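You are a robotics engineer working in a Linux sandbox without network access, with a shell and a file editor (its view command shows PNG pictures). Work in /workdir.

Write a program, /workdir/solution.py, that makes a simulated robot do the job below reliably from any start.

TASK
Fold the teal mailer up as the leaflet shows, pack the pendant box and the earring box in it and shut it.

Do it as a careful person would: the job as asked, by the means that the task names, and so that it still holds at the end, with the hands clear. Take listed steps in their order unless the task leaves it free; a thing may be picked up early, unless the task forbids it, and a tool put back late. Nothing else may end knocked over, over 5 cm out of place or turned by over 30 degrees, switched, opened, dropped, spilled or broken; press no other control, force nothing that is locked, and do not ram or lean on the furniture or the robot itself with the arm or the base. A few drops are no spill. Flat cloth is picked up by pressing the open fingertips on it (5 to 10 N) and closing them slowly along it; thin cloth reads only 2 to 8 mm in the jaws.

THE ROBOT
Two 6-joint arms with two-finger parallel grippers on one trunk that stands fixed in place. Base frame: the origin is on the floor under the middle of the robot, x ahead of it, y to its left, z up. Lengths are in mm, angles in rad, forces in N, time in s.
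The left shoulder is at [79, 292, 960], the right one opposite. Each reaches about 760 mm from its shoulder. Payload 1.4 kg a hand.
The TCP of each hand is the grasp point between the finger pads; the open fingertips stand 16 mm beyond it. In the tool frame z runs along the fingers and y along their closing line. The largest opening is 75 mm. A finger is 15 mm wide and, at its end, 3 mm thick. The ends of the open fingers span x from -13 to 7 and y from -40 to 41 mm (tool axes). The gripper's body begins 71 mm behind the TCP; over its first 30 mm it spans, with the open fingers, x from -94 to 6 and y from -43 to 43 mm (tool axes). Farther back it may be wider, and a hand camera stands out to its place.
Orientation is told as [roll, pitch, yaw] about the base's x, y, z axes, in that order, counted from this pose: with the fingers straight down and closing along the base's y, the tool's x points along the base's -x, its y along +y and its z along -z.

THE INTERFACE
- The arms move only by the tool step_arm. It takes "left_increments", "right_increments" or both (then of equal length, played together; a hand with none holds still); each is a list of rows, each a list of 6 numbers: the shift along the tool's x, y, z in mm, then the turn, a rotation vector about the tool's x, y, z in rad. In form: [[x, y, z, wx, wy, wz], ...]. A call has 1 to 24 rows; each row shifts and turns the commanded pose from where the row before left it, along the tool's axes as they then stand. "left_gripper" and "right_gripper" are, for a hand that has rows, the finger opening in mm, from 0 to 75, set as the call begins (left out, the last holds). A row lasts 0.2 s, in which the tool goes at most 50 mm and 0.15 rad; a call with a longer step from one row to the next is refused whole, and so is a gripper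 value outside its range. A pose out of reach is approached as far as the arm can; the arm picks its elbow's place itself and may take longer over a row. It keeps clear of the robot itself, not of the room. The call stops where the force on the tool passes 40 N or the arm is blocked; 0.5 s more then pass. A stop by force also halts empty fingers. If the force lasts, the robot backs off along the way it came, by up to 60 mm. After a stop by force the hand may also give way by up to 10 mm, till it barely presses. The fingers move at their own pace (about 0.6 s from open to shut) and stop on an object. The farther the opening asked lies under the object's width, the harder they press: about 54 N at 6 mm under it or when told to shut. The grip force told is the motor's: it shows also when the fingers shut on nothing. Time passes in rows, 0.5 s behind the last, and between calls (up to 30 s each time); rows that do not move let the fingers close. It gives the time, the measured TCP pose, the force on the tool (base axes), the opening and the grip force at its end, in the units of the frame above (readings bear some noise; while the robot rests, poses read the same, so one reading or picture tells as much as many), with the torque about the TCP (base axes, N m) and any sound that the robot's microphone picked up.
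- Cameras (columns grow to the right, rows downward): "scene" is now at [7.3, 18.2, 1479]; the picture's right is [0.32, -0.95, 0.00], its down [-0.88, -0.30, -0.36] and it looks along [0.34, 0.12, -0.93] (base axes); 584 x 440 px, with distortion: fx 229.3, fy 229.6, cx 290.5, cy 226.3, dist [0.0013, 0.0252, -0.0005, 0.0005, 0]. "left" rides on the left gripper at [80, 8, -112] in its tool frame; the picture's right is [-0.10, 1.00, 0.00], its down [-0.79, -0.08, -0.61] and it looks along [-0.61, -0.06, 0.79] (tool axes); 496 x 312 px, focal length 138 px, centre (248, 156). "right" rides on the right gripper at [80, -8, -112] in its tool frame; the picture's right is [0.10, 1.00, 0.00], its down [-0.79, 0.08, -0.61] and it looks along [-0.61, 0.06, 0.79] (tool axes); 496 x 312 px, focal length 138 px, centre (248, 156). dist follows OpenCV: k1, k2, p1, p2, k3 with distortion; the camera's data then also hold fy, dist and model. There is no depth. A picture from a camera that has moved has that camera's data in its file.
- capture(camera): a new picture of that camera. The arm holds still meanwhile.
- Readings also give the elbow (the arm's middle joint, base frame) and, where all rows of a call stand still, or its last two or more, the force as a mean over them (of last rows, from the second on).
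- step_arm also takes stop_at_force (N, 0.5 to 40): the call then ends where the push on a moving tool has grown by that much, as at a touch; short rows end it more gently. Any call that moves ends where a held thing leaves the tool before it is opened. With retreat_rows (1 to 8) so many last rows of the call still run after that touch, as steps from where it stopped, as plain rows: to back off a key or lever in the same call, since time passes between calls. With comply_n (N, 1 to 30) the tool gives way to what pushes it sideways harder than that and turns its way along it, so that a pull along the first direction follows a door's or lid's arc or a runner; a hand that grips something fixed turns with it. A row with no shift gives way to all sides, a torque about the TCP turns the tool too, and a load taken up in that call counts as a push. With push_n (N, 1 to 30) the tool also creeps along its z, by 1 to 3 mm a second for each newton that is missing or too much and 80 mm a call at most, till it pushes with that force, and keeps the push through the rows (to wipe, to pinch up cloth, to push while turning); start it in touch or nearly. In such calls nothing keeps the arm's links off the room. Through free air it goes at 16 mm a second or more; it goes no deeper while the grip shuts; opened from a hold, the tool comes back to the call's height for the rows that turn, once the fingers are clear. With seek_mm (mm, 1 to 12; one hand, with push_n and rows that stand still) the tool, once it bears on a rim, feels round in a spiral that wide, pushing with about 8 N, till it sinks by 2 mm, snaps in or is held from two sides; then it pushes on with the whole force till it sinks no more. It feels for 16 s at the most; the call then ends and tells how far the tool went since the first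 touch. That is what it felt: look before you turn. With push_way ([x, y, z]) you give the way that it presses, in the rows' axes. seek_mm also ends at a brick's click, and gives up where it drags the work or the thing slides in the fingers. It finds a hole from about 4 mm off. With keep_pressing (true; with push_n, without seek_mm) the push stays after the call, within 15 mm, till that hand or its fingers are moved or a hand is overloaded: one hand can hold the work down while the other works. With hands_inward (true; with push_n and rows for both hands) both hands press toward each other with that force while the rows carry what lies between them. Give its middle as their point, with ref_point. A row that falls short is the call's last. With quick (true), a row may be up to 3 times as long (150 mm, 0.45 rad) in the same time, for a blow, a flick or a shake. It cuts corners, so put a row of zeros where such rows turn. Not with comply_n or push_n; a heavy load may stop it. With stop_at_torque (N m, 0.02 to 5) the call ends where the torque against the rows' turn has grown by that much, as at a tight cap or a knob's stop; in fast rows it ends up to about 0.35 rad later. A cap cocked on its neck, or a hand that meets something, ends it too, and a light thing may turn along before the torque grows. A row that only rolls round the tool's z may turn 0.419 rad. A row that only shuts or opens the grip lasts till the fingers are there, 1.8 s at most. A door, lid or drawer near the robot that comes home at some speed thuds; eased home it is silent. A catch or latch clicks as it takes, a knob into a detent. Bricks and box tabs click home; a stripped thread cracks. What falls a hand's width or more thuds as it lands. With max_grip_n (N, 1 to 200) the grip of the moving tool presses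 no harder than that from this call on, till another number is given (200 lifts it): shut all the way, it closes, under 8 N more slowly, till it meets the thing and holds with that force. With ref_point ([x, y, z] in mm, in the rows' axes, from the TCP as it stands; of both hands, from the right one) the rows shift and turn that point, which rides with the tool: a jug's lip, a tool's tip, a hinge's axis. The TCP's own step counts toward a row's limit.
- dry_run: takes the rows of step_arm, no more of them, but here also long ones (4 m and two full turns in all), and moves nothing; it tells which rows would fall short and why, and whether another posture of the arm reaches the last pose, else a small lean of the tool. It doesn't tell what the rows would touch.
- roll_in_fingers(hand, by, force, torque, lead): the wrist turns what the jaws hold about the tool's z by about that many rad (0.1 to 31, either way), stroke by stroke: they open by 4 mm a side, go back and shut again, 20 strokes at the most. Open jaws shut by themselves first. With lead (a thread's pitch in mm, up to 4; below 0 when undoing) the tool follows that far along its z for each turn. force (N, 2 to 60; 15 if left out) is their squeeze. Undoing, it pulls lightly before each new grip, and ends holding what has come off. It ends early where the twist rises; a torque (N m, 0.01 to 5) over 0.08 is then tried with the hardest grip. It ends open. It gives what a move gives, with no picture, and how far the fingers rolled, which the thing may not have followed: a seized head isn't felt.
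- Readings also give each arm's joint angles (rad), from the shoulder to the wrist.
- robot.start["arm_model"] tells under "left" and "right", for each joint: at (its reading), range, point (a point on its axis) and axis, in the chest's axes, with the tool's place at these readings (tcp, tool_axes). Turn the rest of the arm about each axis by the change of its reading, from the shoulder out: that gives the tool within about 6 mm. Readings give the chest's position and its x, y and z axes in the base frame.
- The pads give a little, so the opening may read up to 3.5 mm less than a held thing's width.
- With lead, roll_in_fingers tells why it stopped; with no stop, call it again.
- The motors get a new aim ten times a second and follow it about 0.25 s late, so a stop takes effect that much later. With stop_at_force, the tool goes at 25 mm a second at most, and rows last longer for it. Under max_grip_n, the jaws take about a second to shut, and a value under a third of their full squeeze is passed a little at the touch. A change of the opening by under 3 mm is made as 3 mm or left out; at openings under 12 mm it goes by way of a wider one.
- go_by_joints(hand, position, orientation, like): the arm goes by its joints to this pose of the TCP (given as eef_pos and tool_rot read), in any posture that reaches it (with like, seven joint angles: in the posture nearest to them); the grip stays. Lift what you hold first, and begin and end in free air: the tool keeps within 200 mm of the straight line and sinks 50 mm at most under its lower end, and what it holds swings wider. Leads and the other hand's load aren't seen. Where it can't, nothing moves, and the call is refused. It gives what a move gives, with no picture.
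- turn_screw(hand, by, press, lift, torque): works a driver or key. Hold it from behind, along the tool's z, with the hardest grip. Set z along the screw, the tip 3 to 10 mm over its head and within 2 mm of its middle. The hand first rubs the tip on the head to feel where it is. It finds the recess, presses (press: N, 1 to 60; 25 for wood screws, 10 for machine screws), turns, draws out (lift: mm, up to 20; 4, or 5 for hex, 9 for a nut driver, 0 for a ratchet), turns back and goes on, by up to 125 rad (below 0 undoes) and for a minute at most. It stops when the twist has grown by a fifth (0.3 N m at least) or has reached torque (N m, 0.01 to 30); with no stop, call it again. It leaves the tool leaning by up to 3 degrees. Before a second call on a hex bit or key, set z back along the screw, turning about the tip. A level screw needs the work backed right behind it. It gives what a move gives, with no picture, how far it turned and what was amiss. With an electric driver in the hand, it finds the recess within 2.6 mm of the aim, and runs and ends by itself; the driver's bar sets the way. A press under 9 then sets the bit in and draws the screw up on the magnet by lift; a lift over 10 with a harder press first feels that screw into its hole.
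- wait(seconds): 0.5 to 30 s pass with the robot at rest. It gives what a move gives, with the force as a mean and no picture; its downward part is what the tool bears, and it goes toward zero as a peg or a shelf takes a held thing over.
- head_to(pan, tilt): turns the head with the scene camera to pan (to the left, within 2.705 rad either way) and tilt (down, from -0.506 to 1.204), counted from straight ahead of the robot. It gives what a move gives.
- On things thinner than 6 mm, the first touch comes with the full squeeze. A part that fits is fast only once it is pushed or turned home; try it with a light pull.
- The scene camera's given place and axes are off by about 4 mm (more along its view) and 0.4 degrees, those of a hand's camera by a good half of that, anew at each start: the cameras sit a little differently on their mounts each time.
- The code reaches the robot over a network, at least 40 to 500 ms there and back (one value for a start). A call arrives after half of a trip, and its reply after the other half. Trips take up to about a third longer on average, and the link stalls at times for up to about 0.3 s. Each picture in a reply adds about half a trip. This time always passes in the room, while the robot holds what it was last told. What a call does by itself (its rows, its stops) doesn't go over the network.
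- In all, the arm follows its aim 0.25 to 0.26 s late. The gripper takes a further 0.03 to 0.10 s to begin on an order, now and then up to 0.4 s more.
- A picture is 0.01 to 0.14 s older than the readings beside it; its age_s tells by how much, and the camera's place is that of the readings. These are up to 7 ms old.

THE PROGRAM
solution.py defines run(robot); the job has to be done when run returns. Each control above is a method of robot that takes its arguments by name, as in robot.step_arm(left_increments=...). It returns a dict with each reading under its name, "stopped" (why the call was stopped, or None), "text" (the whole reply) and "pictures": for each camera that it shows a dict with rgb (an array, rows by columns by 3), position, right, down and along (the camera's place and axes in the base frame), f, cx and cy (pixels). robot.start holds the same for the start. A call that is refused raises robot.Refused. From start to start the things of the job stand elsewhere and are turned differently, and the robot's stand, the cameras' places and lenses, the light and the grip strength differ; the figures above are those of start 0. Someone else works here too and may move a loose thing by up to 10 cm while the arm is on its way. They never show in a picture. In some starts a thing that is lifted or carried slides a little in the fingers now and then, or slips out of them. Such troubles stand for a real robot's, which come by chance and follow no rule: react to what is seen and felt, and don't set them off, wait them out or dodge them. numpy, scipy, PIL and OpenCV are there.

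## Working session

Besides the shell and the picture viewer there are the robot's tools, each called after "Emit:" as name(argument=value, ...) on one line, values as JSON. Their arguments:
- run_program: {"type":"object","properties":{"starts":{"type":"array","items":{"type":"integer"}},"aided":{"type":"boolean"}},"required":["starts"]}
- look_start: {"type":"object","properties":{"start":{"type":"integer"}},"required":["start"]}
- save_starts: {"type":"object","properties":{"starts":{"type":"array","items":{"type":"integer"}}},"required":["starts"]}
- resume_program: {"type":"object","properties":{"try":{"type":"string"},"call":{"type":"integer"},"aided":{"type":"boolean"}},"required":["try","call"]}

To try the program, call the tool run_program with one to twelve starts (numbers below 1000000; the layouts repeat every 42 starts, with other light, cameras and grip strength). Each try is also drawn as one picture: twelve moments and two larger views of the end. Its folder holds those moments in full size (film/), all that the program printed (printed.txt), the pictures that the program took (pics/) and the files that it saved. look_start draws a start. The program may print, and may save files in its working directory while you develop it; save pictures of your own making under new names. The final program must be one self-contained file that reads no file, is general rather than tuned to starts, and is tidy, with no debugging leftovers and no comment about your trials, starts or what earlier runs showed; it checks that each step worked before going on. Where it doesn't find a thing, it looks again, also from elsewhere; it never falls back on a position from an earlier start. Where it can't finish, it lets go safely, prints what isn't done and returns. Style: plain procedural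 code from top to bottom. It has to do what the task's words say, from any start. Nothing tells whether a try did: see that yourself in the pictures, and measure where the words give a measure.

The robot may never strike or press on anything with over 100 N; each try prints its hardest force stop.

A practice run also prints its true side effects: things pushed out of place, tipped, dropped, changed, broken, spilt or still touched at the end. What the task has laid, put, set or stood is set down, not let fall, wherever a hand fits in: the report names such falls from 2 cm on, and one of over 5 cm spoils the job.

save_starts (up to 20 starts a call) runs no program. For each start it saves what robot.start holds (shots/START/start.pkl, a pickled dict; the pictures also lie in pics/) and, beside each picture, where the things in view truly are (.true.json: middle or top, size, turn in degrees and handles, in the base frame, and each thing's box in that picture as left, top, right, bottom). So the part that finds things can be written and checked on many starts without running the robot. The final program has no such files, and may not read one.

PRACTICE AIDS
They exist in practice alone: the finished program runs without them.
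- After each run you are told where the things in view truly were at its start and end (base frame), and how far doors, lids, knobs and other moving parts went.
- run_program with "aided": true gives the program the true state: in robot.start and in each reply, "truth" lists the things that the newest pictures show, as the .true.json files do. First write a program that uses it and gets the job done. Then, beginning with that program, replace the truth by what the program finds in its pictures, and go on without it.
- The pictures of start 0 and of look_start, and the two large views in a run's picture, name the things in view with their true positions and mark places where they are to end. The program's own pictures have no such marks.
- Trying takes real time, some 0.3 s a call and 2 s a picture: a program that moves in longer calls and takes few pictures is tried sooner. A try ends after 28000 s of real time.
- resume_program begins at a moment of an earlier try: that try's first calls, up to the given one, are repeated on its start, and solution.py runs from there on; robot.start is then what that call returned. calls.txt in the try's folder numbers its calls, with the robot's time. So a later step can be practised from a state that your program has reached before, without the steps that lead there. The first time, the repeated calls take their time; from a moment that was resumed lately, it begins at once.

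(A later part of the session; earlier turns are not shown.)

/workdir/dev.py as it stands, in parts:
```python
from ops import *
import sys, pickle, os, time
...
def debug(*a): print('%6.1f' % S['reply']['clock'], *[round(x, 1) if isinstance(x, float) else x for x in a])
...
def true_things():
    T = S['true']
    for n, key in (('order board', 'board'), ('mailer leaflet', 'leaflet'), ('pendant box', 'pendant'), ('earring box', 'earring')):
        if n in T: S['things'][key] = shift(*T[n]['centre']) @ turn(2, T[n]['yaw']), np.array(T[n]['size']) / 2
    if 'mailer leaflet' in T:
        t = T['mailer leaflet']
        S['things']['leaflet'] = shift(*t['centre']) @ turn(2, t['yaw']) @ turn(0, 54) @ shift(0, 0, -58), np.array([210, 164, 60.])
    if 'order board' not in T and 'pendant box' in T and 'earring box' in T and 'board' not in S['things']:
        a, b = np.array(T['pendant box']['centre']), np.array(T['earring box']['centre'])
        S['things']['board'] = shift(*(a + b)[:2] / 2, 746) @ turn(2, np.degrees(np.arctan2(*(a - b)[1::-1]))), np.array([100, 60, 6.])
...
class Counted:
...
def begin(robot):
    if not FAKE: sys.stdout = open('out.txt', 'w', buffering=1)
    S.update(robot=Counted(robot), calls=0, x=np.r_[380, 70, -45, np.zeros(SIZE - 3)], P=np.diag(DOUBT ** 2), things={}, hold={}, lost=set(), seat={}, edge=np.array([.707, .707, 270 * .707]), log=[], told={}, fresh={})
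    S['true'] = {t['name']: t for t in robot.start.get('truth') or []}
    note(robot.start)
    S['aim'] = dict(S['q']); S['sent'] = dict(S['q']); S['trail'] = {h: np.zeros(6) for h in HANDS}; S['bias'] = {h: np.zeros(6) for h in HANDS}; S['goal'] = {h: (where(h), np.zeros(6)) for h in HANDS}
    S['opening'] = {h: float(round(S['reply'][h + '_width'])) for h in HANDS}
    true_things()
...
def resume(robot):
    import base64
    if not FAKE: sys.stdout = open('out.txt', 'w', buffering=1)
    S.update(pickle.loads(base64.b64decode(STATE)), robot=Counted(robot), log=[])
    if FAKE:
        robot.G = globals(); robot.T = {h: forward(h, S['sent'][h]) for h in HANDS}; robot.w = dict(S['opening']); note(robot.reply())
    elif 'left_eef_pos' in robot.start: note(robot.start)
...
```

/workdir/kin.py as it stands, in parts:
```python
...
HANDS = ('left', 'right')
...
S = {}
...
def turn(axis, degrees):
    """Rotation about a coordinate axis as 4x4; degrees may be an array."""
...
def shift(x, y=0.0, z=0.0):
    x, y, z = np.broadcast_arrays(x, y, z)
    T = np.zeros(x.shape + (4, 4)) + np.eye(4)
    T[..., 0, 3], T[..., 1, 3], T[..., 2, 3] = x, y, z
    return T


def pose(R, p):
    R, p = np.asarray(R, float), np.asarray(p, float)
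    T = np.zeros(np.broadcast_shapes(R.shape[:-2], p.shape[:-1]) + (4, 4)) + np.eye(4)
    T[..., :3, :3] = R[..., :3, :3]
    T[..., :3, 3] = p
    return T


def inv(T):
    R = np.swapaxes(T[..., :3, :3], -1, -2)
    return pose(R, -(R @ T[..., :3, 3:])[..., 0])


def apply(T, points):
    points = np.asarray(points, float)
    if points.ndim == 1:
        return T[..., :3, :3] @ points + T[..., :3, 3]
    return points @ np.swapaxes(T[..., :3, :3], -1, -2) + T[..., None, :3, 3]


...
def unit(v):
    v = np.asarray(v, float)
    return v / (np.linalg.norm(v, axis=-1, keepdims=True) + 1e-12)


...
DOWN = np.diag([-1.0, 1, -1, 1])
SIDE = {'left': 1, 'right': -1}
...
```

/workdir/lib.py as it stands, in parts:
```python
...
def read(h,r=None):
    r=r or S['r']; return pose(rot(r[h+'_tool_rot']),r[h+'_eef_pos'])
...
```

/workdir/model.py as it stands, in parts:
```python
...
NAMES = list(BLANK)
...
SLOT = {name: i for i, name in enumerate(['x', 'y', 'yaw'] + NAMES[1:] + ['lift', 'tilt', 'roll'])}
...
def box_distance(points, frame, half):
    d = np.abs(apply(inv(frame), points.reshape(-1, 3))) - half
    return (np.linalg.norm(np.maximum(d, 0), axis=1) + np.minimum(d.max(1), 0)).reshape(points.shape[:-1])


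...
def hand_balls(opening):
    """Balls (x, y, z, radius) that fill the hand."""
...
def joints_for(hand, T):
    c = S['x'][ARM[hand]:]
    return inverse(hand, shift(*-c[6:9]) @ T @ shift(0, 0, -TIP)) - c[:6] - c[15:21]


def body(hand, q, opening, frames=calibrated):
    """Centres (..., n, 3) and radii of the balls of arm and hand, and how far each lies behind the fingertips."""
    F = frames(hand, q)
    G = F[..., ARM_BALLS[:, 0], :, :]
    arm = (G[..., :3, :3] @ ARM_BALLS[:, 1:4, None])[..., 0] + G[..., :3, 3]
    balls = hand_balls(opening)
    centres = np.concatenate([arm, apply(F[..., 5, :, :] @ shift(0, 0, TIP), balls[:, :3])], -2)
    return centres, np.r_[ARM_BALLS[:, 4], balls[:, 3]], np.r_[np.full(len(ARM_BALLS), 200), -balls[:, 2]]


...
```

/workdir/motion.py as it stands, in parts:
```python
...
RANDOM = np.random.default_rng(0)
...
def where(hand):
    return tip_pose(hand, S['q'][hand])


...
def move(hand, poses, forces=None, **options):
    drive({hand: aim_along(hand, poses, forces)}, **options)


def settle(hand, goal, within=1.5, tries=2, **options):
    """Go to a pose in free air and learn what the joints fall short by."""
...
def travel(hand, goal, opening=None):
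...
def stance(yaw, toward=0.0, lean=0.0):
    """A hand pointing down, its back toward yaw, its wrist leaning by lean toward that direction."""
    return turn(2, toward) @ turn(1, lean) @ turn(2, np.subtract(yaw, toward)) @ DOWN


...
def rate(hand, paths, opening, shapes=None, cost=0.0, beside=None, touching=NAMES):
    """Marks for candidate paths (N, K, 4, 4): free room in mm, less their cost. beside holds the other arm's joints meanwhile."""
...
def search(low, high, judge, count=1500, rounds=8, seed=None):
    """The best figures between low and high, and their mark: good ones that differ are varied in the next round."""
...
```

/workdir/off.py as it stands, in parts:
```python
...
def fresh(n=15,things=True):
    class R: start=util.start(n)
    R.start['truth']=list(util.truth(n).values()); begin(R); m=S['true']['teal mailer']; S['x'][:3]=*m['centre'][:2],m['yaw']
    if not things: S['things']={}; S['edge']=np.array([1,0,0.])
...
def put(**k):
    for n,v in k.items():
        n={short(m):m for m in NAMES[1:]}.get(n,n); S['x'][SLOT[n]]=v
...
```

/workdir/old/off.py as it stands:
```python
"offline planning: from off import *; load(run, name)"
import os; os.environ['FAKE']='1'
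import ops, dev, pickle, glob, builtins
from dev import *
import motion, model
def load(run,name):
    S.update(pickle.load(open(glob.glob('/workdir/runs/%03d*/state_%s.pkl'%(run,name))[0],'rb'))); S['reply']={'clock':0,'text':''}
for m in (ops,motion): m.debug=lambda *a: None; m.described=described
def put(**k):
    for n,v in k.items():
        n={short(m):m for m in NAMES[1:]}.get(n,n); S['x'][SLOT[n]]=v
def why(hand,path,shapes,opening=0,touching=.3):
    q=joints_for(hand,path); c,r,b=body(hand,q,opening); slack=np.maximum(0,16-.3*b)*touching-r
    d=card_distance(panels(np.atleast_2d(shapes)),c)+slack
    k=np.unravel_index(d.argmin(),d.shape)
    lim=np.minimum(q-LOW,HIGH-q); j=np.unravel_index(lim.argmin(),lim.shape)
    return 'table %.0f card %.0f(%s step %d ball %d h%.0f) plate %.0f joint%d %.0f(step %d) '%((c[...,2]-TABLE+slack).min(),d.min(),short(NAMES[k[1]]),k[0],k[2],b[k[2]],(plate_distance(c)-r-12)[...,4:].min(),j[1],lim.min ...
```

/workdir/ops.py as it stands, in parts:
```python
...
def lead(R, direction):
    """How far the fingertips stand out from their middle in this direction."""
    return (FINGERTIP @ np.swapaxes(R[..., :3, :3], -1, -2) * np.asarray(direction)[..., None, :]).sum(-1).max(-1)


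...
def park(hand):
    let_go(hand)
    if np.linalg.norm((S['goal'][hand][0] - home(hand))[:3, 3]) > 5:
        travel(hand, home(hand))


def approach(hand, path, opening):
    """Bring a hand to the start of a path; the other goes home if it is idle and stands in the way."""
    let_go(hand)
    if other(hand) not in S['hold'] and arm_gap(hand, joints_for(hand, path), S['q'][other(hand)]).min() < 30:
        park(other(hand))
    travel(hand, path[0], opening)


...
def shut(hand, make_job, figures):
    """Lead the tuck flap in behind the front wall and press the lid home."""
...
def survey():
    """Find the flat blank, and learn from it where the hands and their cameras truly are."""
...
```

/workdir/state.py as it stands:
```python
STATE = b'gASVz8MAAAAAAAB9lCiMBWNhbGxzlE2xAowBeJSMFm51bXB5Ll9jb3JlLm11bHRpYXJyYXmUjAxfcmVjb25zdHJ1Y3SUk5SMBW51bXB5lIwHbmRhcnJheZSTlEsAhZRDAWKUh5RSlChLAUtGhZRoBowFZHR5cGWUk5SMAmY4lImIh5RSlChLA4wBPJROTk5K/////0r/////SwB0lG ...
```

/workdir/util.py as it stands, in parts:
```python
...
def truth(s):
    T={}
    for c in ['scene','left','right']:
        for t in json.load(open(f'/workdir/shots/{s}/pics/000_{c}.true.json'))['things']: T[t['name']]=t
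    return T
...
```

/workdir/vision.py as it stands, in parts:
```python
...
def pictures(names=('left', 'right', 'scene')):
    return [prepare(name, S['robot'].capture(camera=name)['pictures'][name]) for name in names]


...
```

Emit:
resume_program(try="076_start57", call=689, aided=true)

```text
start 57: the program ran to its end; ended at 1093 s after 50 calls; force stops 0; side effects: none; picture: runs/077_start57/film.png
truly, at the start (base frame, mm): teal mailer middle [446.0, 45.0, 741.0], turned -75.0 degrees; pendant box middle [646.0, -106.0, 762.0], turned -159.0 degrees; teal mailer inside top [450.0, 46.0, 743.0], turned -75.0 degrees; earring box middle [674.0, -192.0, 761.0], turned -159.0 degrees; teal mailer left front ear middle [339.0, 133.0, 741.0], turned to -0.0 degrees (shut 90.0, open 0.0); teal mailer front wall middle [366.0, 24.0, 741.0], turned to 0.0 degrees (shut 90.0, open 0.0); teal mailer left outer wall middle [415.0, 166.0, 741.0], turned to -0.0 degrees (shut 90.0, open 0.0); teal mailer left wall top middle [406.0, 200.0, 741.0], turned to -0.0 degrees (shut 90.0, open 0.0); teal mailer left inner wall middle [398.0, 233.0, 741.0], turned to -0.0 degrees (shut 90.0, open 0.0); teal mailer left back ear middle [497.0, 175.0, 741.0], turned to 0.0 degrees (shut 90.0, open 0.0); teal mailer right front ear middle [396.0, -84.0, 741.0], turned to -0.0 degrees (shut 90.0, open 0.0); teal mailer back wall middle [527.0, 66.0, 741.0], turned to -0.0 degrees (shut 90.0, open 0.0); teal mailer right outer wall middle [478.0, -76.0, 741.0], turned to -0.0 degrees (shut 90.0, open 0.0); teal mailer left lid wing middle [579.0, 188.0, 741.0], turned to 0.0 degrees (shut 90.0, open 0.0); teal mailer right wall top middle [487.0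, -110.0, 741.0], turned to -0.0 degrees (shut 90.0, open 0.0); teal mailer right back ear middle [554.0, -43.0, 741.0], turned to 0.0 degrees (shut 90.0, open 0.0)
truly, at the end (base frame, mm): pendant box middle [650.0, -105.0, 762.0], turned -160.0 degrees; earring box middle [676.0, -191.0, 761.0], turned -161.0 degrees; teal mailer left wall top middle [414.0, 135.0, 805.0], turned to 80.3 degrees (shut 90.0, open 0.0); teal mailer left outer wall middle [414.0, 138.0, 773.0], turned to 89.6 degrees (shut 90.0, open 0.0); teal mailer left inner wall middle [415.0, 131.0, 775.0], turned to 99.0 degrees (shut 90.0, open 0.0); teal mailer lid middle [434.0, 47.0, 802.0], turned to 91.5 degrees (shut 90.0, open 0.0); teal mailer front wall middle [383.0, 36.0, 773.0], turned to 89.2 degrees (shut 90.0, open 0.0); teal mailer tuck flap middle [386.0, 36.0, 772.0], turned to 88.1 degrees (shut 90.0, open 0.0); teal mailer right wall top middle [454.0, -41.0, 805.0], turned to 83.5 degrees (shut 90.0, open 0.0); teal mailer back wall middle [484.0, 58.0, 773.0], turned to 91.2 degrees (shut 90.0, open 0.0); teal mailer right outer wall middle [455.0, -44.0, 773.0], turned to 89.6 degrees (shut 90.0, open 0.0); teal mailer right lid wing middle [454.0, -33.0, 779.0], turned to 89.1 degrees (shut 90.0, open 0.0); mailer leaflet middle [667.0, 508.0, 873.0], turned -49.0 degrees
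truly, parts that move: teal mailer left front ear turns from 90 (shut) to 0 (open) degrees: -0 at the start, -0 to -0 on the way, -0 at the end; teal mailer front wall turns from 90 (shut) to 0 (open) degrees: 0 at the start, 0 to 91.2 on the way, 89.2 at the end; teal mailer left outer wall turns from 90 (shut) to 0 (open) degrees: -0 at the start, -0 to 89.7 on the way, 89.6 at the end; teal mailer left wall top turns from 90 (shut) to 0 (open) degrees: -0 at the start, -0 to 80.8 on the way, 80.3 at the end; teal mailer left inner wall turns from 90 (shut) to 0 (open) degrees: -0 at the start, -0 to 99 on the way, 99 at the end; teal mailer left back ear turns from 90 (shut) to 0 (open) degrees: 0 at the start, 0 to 0 on the way, 0 at the end; teal mailer right front ear turns from 90 (shut) to 0 (open) degrees: -0 at the start, -0 to 89.5 on the way, 89.5 at the end; teal mailer back wall turns from 90 (shut) to 0 (open) degrees: -0 at the start, -0 to 91.2 on the way, 91.2 at the end
```

```bash
cd /workdir && cat runs/077_start57/out.txt | cut -c1-220
```

```text
1020.9 == 689 fold right
1020.9 plan right tuck flap work 12 pin 12
1032.9   look 47/54 at 436,47,741,-77 t0  
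1036.9 prop left (-0 59 39|y70 l72>164)
1043.9 shut right [ 1.  36.7  1.7  5.3 12.2]
1047.7 shutting [0 0] 54.6 (5 59 205|y-175 l39>-18) (6 59 205|y-175 l39>-18) [3.7, 2.6, 1.3] (2 61 40|y70 l72>164)
         peek l 2
1050.1 shutting [13 63] 60.6 (7 26 188|y-173 l41>-25) (6 24 186|y-173 l41>-25) [2.5, 1.5, 2.9] (2 60 40|y70 l72>164)
         peek l 14 tf 57
1051.6 shutting [17 85] 60.6 (8 17 169|y-175 l40>-23) (6 16 166|y-174 l40>-22) [-1.2, -0.8, 5.6] (0 59 38|y70 l72>164)
         peek l 19 tf 77
1054.4 shutting [ 24 101] 42.9 (8 8 143|y178 l37>5) (6 3 138|y178 l37>8) [-4.0, -1.8, 3.9] (2 59 42|y70 l72>163)
         peek tf 99
1057.1 shutting [ 36 115] 35.1 (8 -12 123|y-178 l28>-25) (6 -7 122|y-177 l28>-26) [-0.5, 0.7, 5.6] (1 58 39|y70 l72>164)
         peek l 39 tf 107 rlw 88
1059.7 shutting [ 50 121] 32.4 (8 -22 103|y-177 l32>-64) (6 -17 105|y-176 l33>-65) [-2.2, 2.3, 3.4] (1 58 38|y70 l72>164)
         peek l 55 tf 112
1062.4 shutting [ 65 116] 33.9 (7 -27 87|y-180 l41>-87) (5 -26 86|y-179 l40>-87) [-1.6, 0.2, 1.6] (2 59 42|y71 l72>163)
         peek l 65
1065.3 shutting [ 70 108] 42.0 (4 -25 89|y180 l20>-84) (5 -33 84|y-180 l18>-84) [-0.2, -2.0, 4.6] (1 64 41|y70 l72>164)
         peek fw 89 l 62 tf 106
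1067.1 shutting [80 99] 46.2 (4 -32 78|y-180 l9>-73) (5 -38 76|y-180 l7>-76) [-1.4, -2.9, 1.6] (1 64 41|y70 l72>164)
         peek l 77 tf 100
1068.7 shutting [91 90] 49.2 (5 -37 65|y180 l3>31) (5 -39 66|y180 l3>50) [-2.7, -2.1, 2.4] (1 64 41|y70 l72>164)
         peek l 92 tf 88 at 434,47,741,-77 t0
1070.4   look 92/108   WRONG rlw 82(89)
1081.7 == 738 
1081.7 END real 79 cpu 8
```

View /workdir/runs/077_start57/film.png

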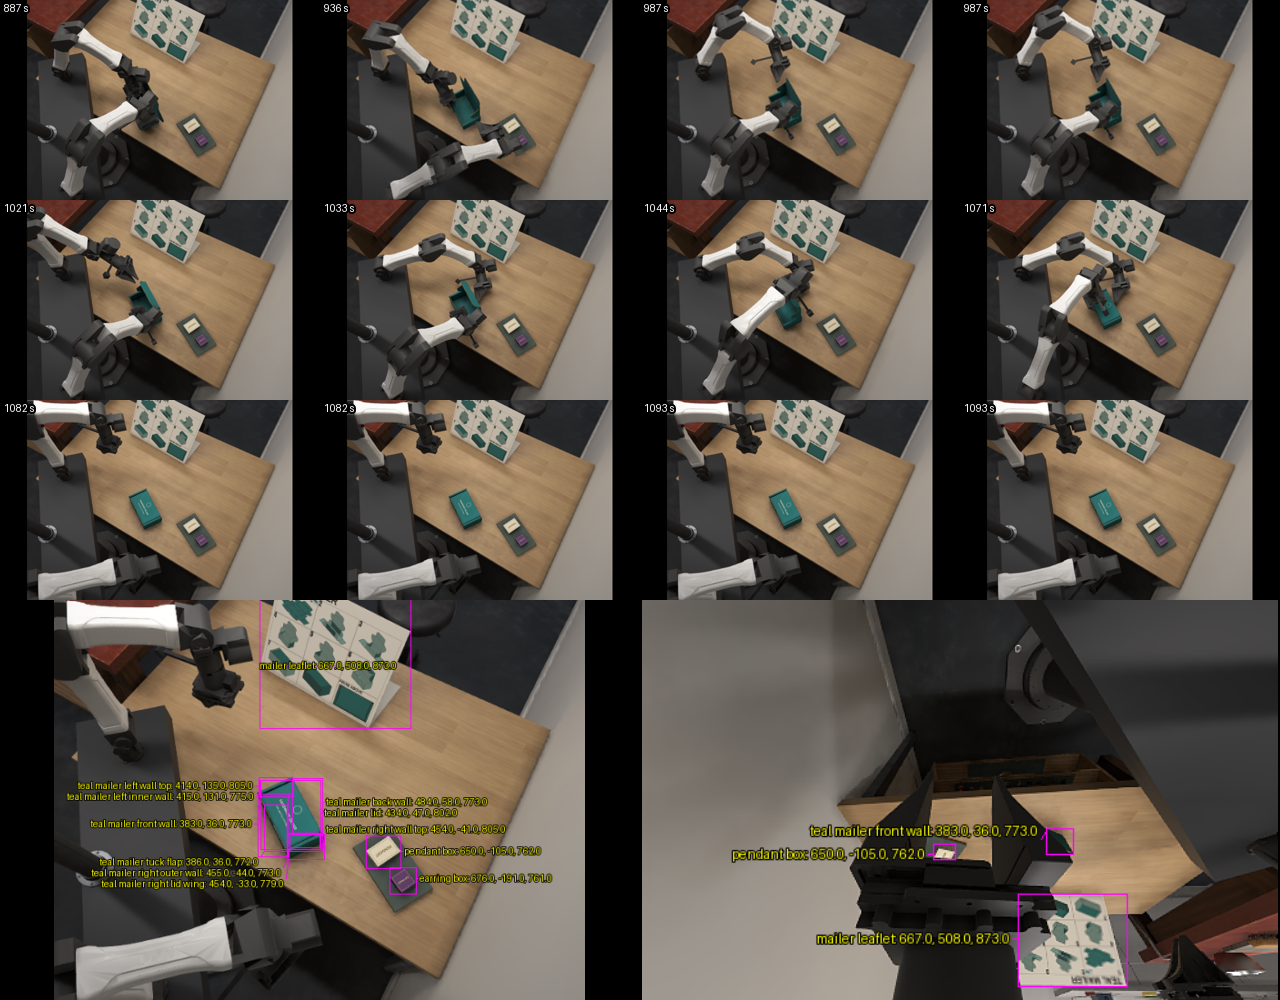

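```bash
cd /workdir
cat util.py; cat off.py; python3 - <<'E'
import util,numpy as np
for n in range(42):
    T=util.truth(n)
    o=[]
    for k in ('pendant box','earring box','order board','mailer leaflet','teal mailer'):
        t=T.get(k)
        if t is None: o.append('%-24s'%'-'); continue
        c=np.array(t['centre'][:2]); 
        if 'box' in k:
            d=c-[60,-300]; a=np.degrees(np.arctan2(d[1],d[0]))
            o.append('%4d %4d y%4d R%d L%d m%3d'%(*c,t['yaw'],np.linalg.norm(d),np.linalg.norm(c-[60,300]),abs((t['yaw']-a+90)%180-90)))
        else: o.append('%4d %4d y%4d'%(*c,t['yaw']))
    print('%2d'%n,' | '.join(o))
print(util.truth(0)['pendant box'],util.truth(0)['earring box'])
E
```

```text
import json,pickle,cv2,numpy as np
def truth(s):
    T={}
    for c in ['scene','left','right']:
        for t in json.load(open(f'/workdir/shots/{s}/pics/000_{c}.true.json'))['things']: T[t['name']]=t
    return T
def start(s): return pickle.load(open(f'/workdir/shots/{s}/start.pkl','rb'))
def mpose(T):
    m=T['teal mailer']; c=np.array(m['centre'])
    if 'teal mailer tuck flap' in T:
        v=np.array(T['teal mailer tuck flap']['centre'])-c; a=np.arctan2(v[1],v[0])-np.pi/2
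    else: a=np.radians(m['yaw'])
    return c,a
def Rz(a): return np.array([[np.cos(a),-np.sin(a),0],[np.sin(a),np.cos(a),0],[0,0,1]])
def proj(p,P):
    d=np.asarray(P,float)-p['position']
    x=d@np.asarray(p['right']);y=d@np.asarray(p['down']);z=d@np.asarray(p['along'])
    x=x/z;y=y/z
    if 'dist' in p:
        k1,k2,p1,p2,k3=p['dist'][:5]; r=x*x+y*y; g=1+k1*r+k2*r*r+k3*r**3
        x,y=x*g+2*p1*x*y+p2*(r+2*x*x),y*g+p1*(r+2*y*y)+2*p2*x*y
    return np.stack([p['cx']+p['f']*x,p['cy']+p.get('fy',p['f'])*y],-1)
def rect(p,c,a,x0,x1,y0,y1,sc,z=742.5):
    X,Y=np.meshgrid(np.arange(x0,x1,1/sc),np.arange(y1,y0,-1/sc))
    P=np.stack([X,Y,X*0],-1)@Rz(a).T+[c[0],c[1],z]
    uv=proj(p,P).astype(np.float32)
    return cv2.remap(p['rgb'],uv[...,0],uv[...,1],cv2.INTER_CUBIC)
"offline planning: from off import *; load(run, name) or fresh(start)"
import os; os.environ['FAKE']='1'
import ops, dev, pickle, glob, builtins, util
from dev import *
import motion, model, vision
def load(run,name):
    S.update(pickle.load(open(glob.glob('/workdir/runs/%03d*/state_%s.pkl'%(run,name))[0],'rb'))); S['reply']={'clock':0,'text':''}
def fresh(n=15,things=True):
    class R: start=util.start(n)
    R.start['truth']=list(util.truth(n).values()); begin(R); m=S['true']['teal mailer']; S['x'][:3]=*m['centre'][:2],m['yaw']
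    if not things: S['things']={}; S['edge']=np.array([1,0,0.])
for m in (ops,motion,vision): m.debug=lambda *a: None; m.described=described
def put(**k):
    for n,v in k.items():
        n={short(m):m for m in NAMES[1:]}.get(n,n); S['x'][SLOT[n]]=v
def why(hand,path,shapes,opening=0,touching=.3):
    q=joints_for(hand,path); c,r,b=body(hand,q,opening); slack=np.maximum(0,16-.3*b)*touching-r
    d=card_distance(panels(np.atleast_2d(shapes)),c)+slack
    k=np.unravel_index(d.argmin(),d.shape)
    lim=np.minimum(q-LOW,HIGH-q); j=np.unravel_index(lim.argmin(),lim.shape)
    return 'table %.0f card %.0f(%s step %d ball %d h%.0f) plate %.0f joint%d %.0f(step %d) '%((c[...,2]-TABLE+slack).min(),d.min(),short(NAMES[k[1]]),k[0],k[2],b[k[2]],(plate_distance(c)-r-12)[...,4:].min(),j[1],lim.min(),j[0])+' '.join('%s %.0f'%(n,(box_distance(c,*t)+slack).min()) for n,t in S['things'].items() if n in('board','leaflet'))
 0  630 -201 y  67 R578 L758 m 57 |  549 -161 y  67 R508 L672 m 51 | -                        | -                        |  285  130 y  -8
 1  717 -149 y  91 R674 L795 m 78 |  627 -146 y  91 R587 L721 m 75 | -                        | -                        |  372   20 y -30
 2  373 -235 y -94 R319 L619 m 74 |  462 -246 y -94 R405 L678 m 78 |  417 -240 y -97 | -                        |  351  150 y -73
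 3  304 -175 y-125 R274 L534 m 27 |  375 -231 y-125 R322 L617 m 42 |  340 -203 y-128 | -                        |  360  166 y -58
 4  696  -38 y 166 R687 L720 m 36 |  670 -124 y 166 R634 L742 m 30 | -                        | -                        |  350   74 y -48
 5  521 -166 y 151 R480 L655 m 45 |  473 -242 y 151 R417 L681 m 36 | -                        | -                        |  401  195 y -84
 6  591 -166 y -50 R547 L706 m 64 |  663 -112 y -50 R631 L730 m 67 | -                        | -                        |  353   25 y -29
 7  623 -125 y -64 R589 L705 m 81 |  706  -91 y -64 R678 L755 m 81 | -                        | -                        |  350   20 y -60
 8  631  -19 y  83 R636 L654 m 56 |  543   -5 y  83 R565 L571 m 51 | -                        |  518  498 y -45 |  271  140 y -34
 9  586 -140 y -39 R549 L685 m 55 |  646  -73 y -39 R628 L694 m 60 | -                        | -                        |  311  123 y -55
10  607 -185 y -72 R558 L731 m 83 |  694 -161 y -72 R649 L783 m 84 | -                        | -                        |  327   35 y -63
11  604  -80 y-152 R586 L663 m  5 |  641 -162 y-152 R597 L742 m 14 | -                        | -                        |  251  101 y -23
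12  634 -142 y-128 R595 L724 m 36 |  702 -201 y-128 R649 L814 m 43 | -                        | -                        |  372   84 y -42
13  712 -126 y   7 R674 L778 m  7 |  706  -36 y   7 R697 L728 m 15 | -                        | -                        |  375   57 y -65
14  555 -218 y -52 R501 L716 m 61 |  629 -167 y -52 R584 L736 m 65 | -                        | -                        |  362   -5 y -28
15  646 -106 y-159 R617 L712 m  2 |  674 -192 y-159 R623 L786 m 11 | -                        |  601  436 y -47 |  446   45 y -75
16  599 -118 y -10 R568 L682 m 28 |  620  -30 y -10 R621 L650 m 35 | -                        | -                        |  331  112 y  -9
17  623 -149 y -48 R582 L720 m 63 |  693  -93 y -48 R665 L745 m 66 | -                        |  631  390 y -40 |  416   91 y -36
18  600 -114 y -16 R571 L680 m 35 |  629  -29 y -16 R630 L657 m 41 | -                        | -                        |  326  109 y -78
19  647 -109 y-115 R617 L715 m 46 |  727 -151 y-115 R683 L805 m 52 | -                        | -                        |  351   82 y -61
20  691 -254 y -58 R632 L839 m 62 |  769 -211 y -58 R714 L873 m 65 | -                        | -                        |  436  -36 y -19
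21  622 -218 y -73 R567 L764 m 81 |  710 -196 y -73 R658 L817 m 82 | -                        | -                        |  439   67 y -11
22  726 -259 y  72 R667 L869 m 68 |  642 -227 y  72 R586 L785 m 64 | -                        | -                        |  389    6 y -57
23  700 -108 y 169 R668 L758 m 27 |  679 -195 y 169 R627 L792 m 20 | -                        | -                        |  398   44 y -64
24  666 -120 y  34 R632 L737 m 17 |  619  -43 y  34 R615 L655 m  9 | -                        | -                        |  329  103 y -39
25  485 -141 y -91 R453 L612 m 68 |  575 -148 y -91 R536 L682 m 72 | -                        | -                        |  305   92 y -75
26  669 -146 y 127 R628 L754 m 67 |  595 -196 y 127 R545 L729 m 64 | -                        | -                        |  334   66 y -80
27  725 -145 y   7 R682 L800 m  6 |  719  -55 y   7 R703 L748 m 13 | -                        | -                        |  492  124 y  -7
28  650 -120 y-123 R616 L724 m 40 |  722 -174 y-123 R673 L814 m 46 | -                        | -                        |  366   82 y -67
29  745 -151 y 116 R701 L820 m 76 |  662 -186 y 116 R612 L773 m 74 | -                        | -                        |  448   69 y -51
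30  486  -63 y -89 R487 L559 m 61 |  576  -66 y -89 R566 L632 m 66 | -                        | -                        |  279  146 y -19
31  625 -212 y  12 R571 L762 m  3 |  611 -123 y  12 R578 L694 m  5 | -                        | -                        |  373  104 y -30
32  604 -146 y  58 R565 L703 m 42 |  530  -95 y  58 R512 L613 m 34 | -                        | -                        |  280   71 y -44
33  653  -26 y 148 R653 L676 m 56 |  602  -99 y 148 R578 L673 m 52 | -                        | -                        |  357  122 y -47
34  639  -91 y -50 R615 L698 m 69 |  711  -37 y -50 R702 L733 m 71 | -                        | -                        |  409  157 y -18
35  623 -154 y -21 R581 L723 m 35 |  660  -72 y -21 R641 L705 m 41 | -                        | -                        |  353   47 y -57
36  717 -253 y  34 R658 L858 m 29 |  671 -175 y  34 R623 L773 m 22 | -                        | -                        |  341   59 y -49
37  635  -24 y 120 R637 L660 m 85 |  555  -64 y 120 R548 L614 m 85 | -                        | -                        |  380  134 y -12
38  659 -139 y 124 R620 L742 m 71 |  582 -185 y 124 R534 L712 m 68 | -                        | -                        |  400   17 y -20
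39  714  -33 y 119 R706 L733 m 83 |  634  -73 y 119 R617 L684 m 82 | -                        | -                        |  416   74 y -62
40  538 -154 y -49 R499 L659 m 65 |  609  -99 y -49 R584 L678 m 69 | -                        | -                        |  300  110 y -34
41  541 -240 y  77 R484 L723 m 69 |  455 -215 y  77 R404 L649 m 64 |  498 -228 y  74 | -                        |  442  131 y -74
{'name': 'pendant box', 'centre': [630.0, -201.0, 762.0], 'size': [75.0, 52.0, 20.0], 'yaw': 67.0, 'tilt': 0, 'foot_top_z': [752.0, 772.0]} {'name': 'earring box', 'centre': [549.0, -161.0, 761.0], 'size': [48.0, 48.0, 18.0], 'yaw': 67.0, 'tilt': 0, 'foot_top_z': [752.0, 770.0], 'box': [320, 175, 334, 185]}
```

```bash
cd /workdir && cat > tmp/g1.py <<'E'
import sys; sys.path.insert(0,'/workdir')
from off import *
def grasp_pose(size,f):
    quarter,skew,pitch,roll,along=f.T
    q=np.floor(quarter)*90 if size[0]==size[1] else np.floor(quarter/2)*180
    h=5+6*np.abs(np.sin(np.radians(pitch)))+26*np.abs(np.sin(np.radians(roll)))
    return turn(2,q)@shift(along,0,h-size[2]/2)@turn(2,skew)@turn(0,roll)@turn(1,pitch)@DOWN
for n in range(42):
    fresh(n); S['x'][:3]=420,45,-80
    for k in NAMES[1:]: S['x'][SLOT[k]]=90
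    put(l=0,tf=0,llw=0,rlw=0)
    o=[]
    for key in ('pendant','earring'):
        F,half=S['things'][key]
        def judge(f):
            T=F@grasp_pose(2*half,f)
            paths=np.stack([shift(0,0,20)@T@shift(0,0,-35),T],1)
            cost=0.1*np.abs(f[:,1])+0.03*np.abs(f[:,2])+0.3*np.abs(f[:,3])+0.1*np.abs(f[:,4])
            return rate('right',paths,75,None,cost)
        f,m=search([0,-24,-50,-10,-14],[3.99,24,50,10,14],judge,1000,6)
        T=F@grasp_pose(2*half,f[None])[0]
        o.append('%s R%d %4.0f %s q2 %.0f'%(key[0],np.linalg.norm(F[:2,3]-[60,-300]),m,np.round(f[1:]),joints_for('right',T)[2]))
    print(n,' | '.join(o),flush=True)
E
python3 tmp/g1.py
```

```text
0 p R578    9 [ -0. -47.  -0.   1.] q2 57 | e R508   10 [  0. -23.  -0.   0.] q2 74
1 p R674 -767 [ 0. -0. -0.  0.] q2 -57 | e R587   10 [  1. -36.   0.   0.] q2 70
2 p R319   10 [-0.  3.  0.  0.] q2 116 | e R405   10 [ 0.  6. -0. -0.] q2 99
3 p R274   10 [-0. -3.  0.  1.] q2 126 | e R322   10 [-0.  6. -0. -0.] q2 105
4 p R687  -10 [ 24. -50.  10.   4.] q2 43 | e R634    8 [  8. -50.   0.  -5.] q2 70
5 p R480   10 [  0. -12.  -0.   1.] q2 69 | e R417   10 [-0. -2.  0.  0.] q2 83
6 p R547    8 [ 2. 13. -3.  2.] q2 58 | e R631    9 [ -3. -44.  -0.   0.] q2 61
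7 p R589    1 [21. 12. -8. -3.] q2 45 | e R678    8 [ -1. -50.   0. -10.] q2 55
8 p R636    5 [-13. -50.  -3.   1.] q2 50 | e R565    4 [13. 48. -0. 14.] q2 56
9 p R549    8 [ 17. -26.  -0.   3.] q2 58 | e R628    9 [ -0. -46.  -0.  -3.] q2 60
10 p R558    5 [14. 20. -7. -0.] q2 56 | e R649    9 [ -0. -46.  -0.  -5.] q2 61
11 p R586   10 [ -0. -35.   0.   1.] q2 68 | e R597   10 [ -1. -38.  -0.  -1.] q2 69
12 p R595    9 [ -0. -41.   0.  -2.] q2 63 | e R649    8 [-15. -50.   0.  -0.] q2 56
13 p R674    8 [  1. -50.  -0.  -8.] q2 57 | e R697    4 [ 13. -50.   0. -13.] q2 45
14 p R501   10 [  4. -21.  -0.   0.] q2 68 | e R584   10 [ -0. -37.   0.   0.] q2 69
15 p R617   10 [ -0. -41.  -0.   0.] q2 67 | e R623    9 [ -0. -48.   0.  -1.] q2 74
16 p R568   10 [  4. -32.   0.  -0.] q2 67 | e R621    7 [-18. -45.   0.  -5.] q2 58
17 p R582    5 [ 5. 18. -6. -3.] q2 53 | e R665    6 [ -1. -50.  -4. -10.] q2 59
18 p R571    9 [ 11. -30.  -0.  -1.] q2 61 | e R630    7 [-18. -45.  -0.   2.] q2 56
19 p R617    9 [ -0. -50.  -1.  -0.] q2 54 | e R683    2 [ 16. -50.   7. -13.] q2 51
20 p R632    4 [ 15. -50.   6.  -2.] q2 54 | e R714 -110 [-16. -50.  -8. -14.] q2 29
21 p R567    5 [ 13. -49.   5.   6.] q2 56 | e R658    9 [  1. -47.   0.  -5.] q2 59
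22 p R667  -54 [-17.  48.  10.  11.] q2 37 | e R586   10 [  0. -39.   0.   0.] q2 71
23 p R668    7 [ 11. -50.  -0.  -1.] q2 53 | e R627    9 [  2. -42.  -0.  -2.] q2 61
24 p R632    9 [ -0. -44.  -0.  -2.] q2 63 | e R615    9 [ -1. -41.  -0.   4.] q2 65
25 p R453   10 [  0. -23.  -0.  -1.] q2 86 | e R536   10 [  1. -24.  -0.  -1.] q2 70
26 p R628    3 [ 13. -50.   8.  -1.] q2 52 | e R545   10 [  0. -30.  -0.  -1.] q2 74
27 p R682    8 [ -1. -50.  -0. -14.] q2 56 | e R703    1 [  1. -50.  10. -14.] q2 44
28 p R616    9 [ -1. -49.  -0.   1.] q2 61 | e R673    3 [ 24. -49.   4.  -8.] q2 51
29 p R701 -767 [0. 1. 0. 0.] q2 -57 | e R612   10 [ -0. -40.  -0.   1.] q2 64
30 p R487    9 [-0. 34.  0.  4.] q2 89 | e R566    9 [ -7. -45.   0.  -0.] q2 56
31 p R571   10 [ -1. -30.   0.  -0.] q2 66 | e R578   10 [  1. -34.   0.  -1.] q2 72
32 p R565   10 [  0. -32.   0.   0.] q2 58 | e R512    8 [  7. -50.   1.  -6.] q2 102
33 p R653  -54 [ 24. -48.   8.  -0.] q2 56 | e R578   10 [  0. -40.  -0.  -0.] q2 70
34 p R615  -14 [15. 18. -9. 11.] q2 41 | e R702    0 [ -7. -50.  -9. -14.] q2 45
35 p R581   10 [  2. -33.  -0.  -0.] q2 58 | e R641    6 [-20. -46.  -0.  -9.] q2 57
36 p R658    8 [-10. -50.   0.   0.] q2 56 | e R623    9 [ -0. -44.   0.   2.] q2 63
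37 p R637 -767 [-0.  1. -0.  0.] q2 -57 | e R548    7 [ -1. -21.   3.   6.] q2 52
38 p R620    3 [ 13. -50.   7.   0.] q2 45 | e R534   10 [ -1. -28.  -0.  -0.] q2 76
39 p R706 -767 [0. 2. 0. 0.] q2 -57 | e R617    9 [  3. -38.   0.  -0.] q2 58
40 p R499    9 [  2. -23.   0.  -4.] q2 70 | e R584   10 [ -0. -35.   0.  -1.] q2 66
41 p R484   10 [ -1. -17.  -0.  -1.] q2 70 | e R404   10 [-0.  6. -0.  0.] q2 84
```

```bash
cd /workdir && python3 - <<'E'
s=open('model.py').read()
s=s.replace("""    balls = hand_balls(opening)
    centres = np.concatenate""","""    balls = np.vstack([hand_balls(opening), *S['load'].get(hand, ())])
    centres = np.concatenate""")
open('model.py','w').write(s)
s=open('dev.py').read()
s=s.replace("things={}, hold={}","things={}, load={}, hold={}")
s=s.replace("""    for n, key in (('order board', 'board'), ('mailer leaflet', 'leaflet'), ('pendant box', 'pendant'), ('earring box', 'earring')):""","""    for n, key in (('order board', 'board'), ('mailer leaflet', 'leaflet'), ('pendant box', 'pendant box'), ('earring box', 'earring box')):""")
s=s.replace("    S.update(pickle.loads(base64.b64decode(STATE)), robot=Counted(robot), log=[])","    S.update(pickle.loads(base64.b64decode(STATE)), robot=Counted(robot), log=[]); S.setdefault('load', {})")
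s=s.replace("from ops import *","from pack import *")
open('dev.py','w').write(s)
s=open('mk.sh').read()
s=s.replace("steps\\)","steps\\|pack\\|things\\)")
open('mk.sh','w').write(s)
E
cat > pack.py <<'E'
from ops import *


# ---------------------------------------------------------------- packing

ITEMS = {'pendant box': np.array([37.5, 26, 10]), 'earring box': np.array([24, 24, 9])}
PLACES = {'pendant box': 32, 'earring box': 43}  # how far from the tray's middle each is set down


def grips(name, figures):
    """Poses of the fingertips in an item's frame, as they come down and once they have shut."""
    half = ITEMS[name]
    quarter, skew, pitch, roll, along = figures[:, :5].T
    quarter = 90 * np.floor(quarter) if half[0] == half[1] else 180 * np.floor(quarter / 2)
    height = 5 + 6 * np.abs(np.sin(np.radians(pitch))) + half[1] * np.abs(np.sin(np.radians(roll)))
    middle = turn(2, quarter) @ shift(along * (half[0] - 10), 0, height - half[2])
    return middle @ turn(2, skew) @ turn(0, roll) @ turn(1, pitch) @ DOWN, middle @ turn(1, pitch) @ DOWN


def rate_grip(hand, name, figures, frame=None):
    T = (S['things'][name][0] if frame is None else frame) @ grips(name, figures)[0]
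    cost = np.abs(figures[:, 1:5]) @ [0.1, 0.03, 0.3, 1.5]
    return rate(hand, np.stack([shift(0, 0, 20) @ T @ shift(0, 0, -35), T], 1), 75, None, cost)


def plan_grip(hand, name):
    figures, mark = search([0, -24, -50, -10, -1], [3.99, 24, 50, 10, 1], lambda figures: rate_grip(hand, name, figures), 1000, 6)
    return mark, hand, figures


def plan_drag(hand, name):
    """How to draw an item nearer with the shut fingers on its top, such that it stays on what it lies on."""
    frame, half = S['things'].pop(name)
    shoulder = np.array([60, 300 * SIDE[hand]])
    steps = RANDOM.uniform(-150, 150, (2000, 2))
    run = shift(*np.moveaxis(np.linspace(0 * steps, steps, 6, axis=1), 2, 0)) @ frame
    corners = apply(run, [(x * half[0], y * half[1], 0) for x in (-1, 0, 1) for y in (-1, 0, 1)])
    cost = np.maximum(np.linalg.norm(run[:, -1, :2, 3] - shoulder, axis=1), 520) + 0.1 * np.linalg.norm(steps, axis=1)
    for thing, (place, size) in S['things'].items():
        if thing == 'board' and frame[2, 3] > place[2, 3] + half[2]:
            cost += 20 * np.maximum(np.abs(apply(inv(place), run[:, -1, :3, 3])[:, :2]) - size[:2] + 22, 0).sum(1)
        else:
            cost += 20 * np.maximum(8 - box_distance(corners, place, size).min((1, 2)), 0)
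    run = run[cost.argmin(), [0, 2, 5]]

    def paths(figures):
        R = stance(*figures[:, :3].T)
        touch = pose(R, apply(frame, np.c_[figures[:, 3:], half[2] + lead(R, [0, 0, -1])]))
        return np.concatenate([shift(0, 0, 20) @ touch[:, None] @ shift(0, 0, -20), run @ inv(frame) @ touch[:, None]], 1)

    def judge(figures):
        return rate(hand, paths(figures), 0, None, 0.05 * figures[:, 2] + 0.1 * np.abs(figures[:, 3:]).sum(1))

    figures, mark = search([-270, -270, 0, *(14 - half[:2])], [90, 90, 70, *(half[:2] - 14)], judge, 1500, 8)
    S['things'][name] = frame, half
    return mark, hand, inv(frame) @ paths(figures[None])[0]


def drag(name, hand, path, weight=5):
    approach(hand, S['things'][name][0] @ path, 0)
    spot(name, [hand])
    frame, half = S['things'][name]
    above, *path = frame @ path
    way = unit((path[-1] - path[0])[:3, 3])
    settle(hand, shift(0, 0, 6) @ path[0])
    move(hand, [path[0]] * 2, [[0, 0, 0], [0, 0, -weight]], speed=6)
    debug('drag', name, where(hand)[:3, 3], path[0][:3, 3], S['reply'][hand + '_force'])
    move(hand, path, [weight * (0.4 * way - [0, 0, 1])] * 3, speed=8)
    debug('   got', where(hand)[:3, 3], path[-1][:3, 3], S['reply'][hand + '_force'])
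    move(hand, path[-1], speed=8)
    move(hand, shift(0, 0, 25) @ path[-1] @ shift(0, 0, -25), speed=15)
    S['things'][name] = path[-1] @ inv(path[0]) @ frame, half
    spot(name, [hand])


def spot(name, by):
    pictures((*by, 'scene'))
    debug('truth', {n: (t['centre'], t['yaw'], t['tilt']) for n, t in S['fresh'].items() if 'box' in n or 'board' in n})
    S['fresh'] = {}


def overview():
    views = []
    for yaw in (-40, 30):
        for hand in HANDS:
            travel(hand, pose(stance(yaw * SIDE[hand]), [320, 280 * SIDE[hand], 1040]), 75)
        views += pictures()
    return views
E
cat > x3.py <<'E'
from dev import *
def job(robot):
    begin(robot)
    keep = S['things']; S['things'] = {}
    overview()
    S['things'] = keep
    survey()
    for h in HANDS: park(h)
    names = sorted(ITEMS, key=lambda n: np.linalg.norm(S['things'][n][0][:2, 3] - [60, -300]))
    for n in names:
        mark, hand, f = plan_grip('right', n)
        debug('grip', n, mark, f)
        if mark > 0:
            T = S['things'][n][0] @ grips(n, f[None])[0][0]
            approach(hand, np.array([shift(0, 0, 20) @ T @ shift(0, 0, -35), T]), 75)
            spot(n, [hand])
        else:
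            mark, hand, path = plan_drag('right', n)
            debug('drag', n, mark, (path[-1] - path[1])[:3, 3])
            drag(n, hand, path)
    park('right'); spot(n, ['right'])
E
./mk.sh kin.py model.py motion.py vision.py ops.py pack.py dev.py x3.py && for n in 39 1 20 37 4; do python3 fake.py $n | grep -v truth| cut -c1-200; done
```

```text
  25.0 grip earring box 9.3 [  3.7   1.5 -42.2  -0.1  -0.2]
  28.1 grip pendant box -767.3 [ 0.1  0.1 -1.8 -0.1  0. ]
  28.1 drag pendant box 11.8 [31.7 31.4  0. ]
  35.0 drag pendant box [714.3 -32.9 774.3] [714.3 -32.9 774.3] [0, 0, 0]
  37.1    got [671.5 -20.4 774.3] [671.5 -20.4 774.3] [0, 0, 0]
  44.4 == 28 
  44.4 END real 2 cpu 3
calls 14 cpu 2
  23.2 grip earring box 9.8 [  4.   -0.1 -36.8   0.1   0. ]
  26.1 grip pendant box -767.3 [ 2.7  0.3  1.2 -0.1  0. ]
  26.1 drag pendant box 12.2 [-31.8  30.5   0. ]
  32.6 drag pendant box [ 717.1 -149.1  774.9] [ 717.1 -149.1  774.9] [0, 0, 0]
  34.7    got [ 687.2 -181.5  774.9] [ 687.2 -181.5  774.9] [0, 0, 0]
  41.0 == 28 
  41.0 END real 2 cpu 2
calls 14 cpu 2
  25.0 grip pendant box 5.7 [  0.5  20.9 -49.4   0.5  -0.7]
  28.5 grip earring box -179.4 [ 4.  13.6 48.5  9.4  0.4]
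  28.5 drag earring box 11.5 [-33.5 -29.6   0. ]
  34.2 drag earring box [ 769.1 -211.2  773.8] [ 769.1 -211.2  773.8] [0, 0, 0]
  36.3    got [ 726.3 -198.4  773.8] [ 726.3 -198.4  773.8] [0, 0, 0]
  44.2 == 28 
  44.2 END real 2 cpu 3
calls 14 cpu 3
  23.2 grip earring box 10.2 [  3.4   0.2 -24.5   0.   -0. ]
  26.1 grip pendant box -767.3 [ 1.3 -0.3 -1.9 -0.   0. ]
  26.1 drag pendant box 12.9 [11.9 31.3  0. ]
  32.8 drag pendant box [634.9 -23.9 773.7] [634.9 -23.9 773.7] [0, 0, 0]
  34.7    got [601.9 -29.3 773.7] [601.9 -29.3 773.7] [0, 0, 0]
  41.6 == 28 
  41.6 END real 2 cpu 2
calls 14 cpu 2
  23.8 grip earring box 9.3 [  2.4   0.2 -49.   -0.1  -0. ]
  27.1 grip pendant box 4.8 [  3.3  24.  -49.5  -0.1  -0.8]
  32.1 == 21 
  32.1 END real 1 cpu 1
calls 9 cpu 1
```

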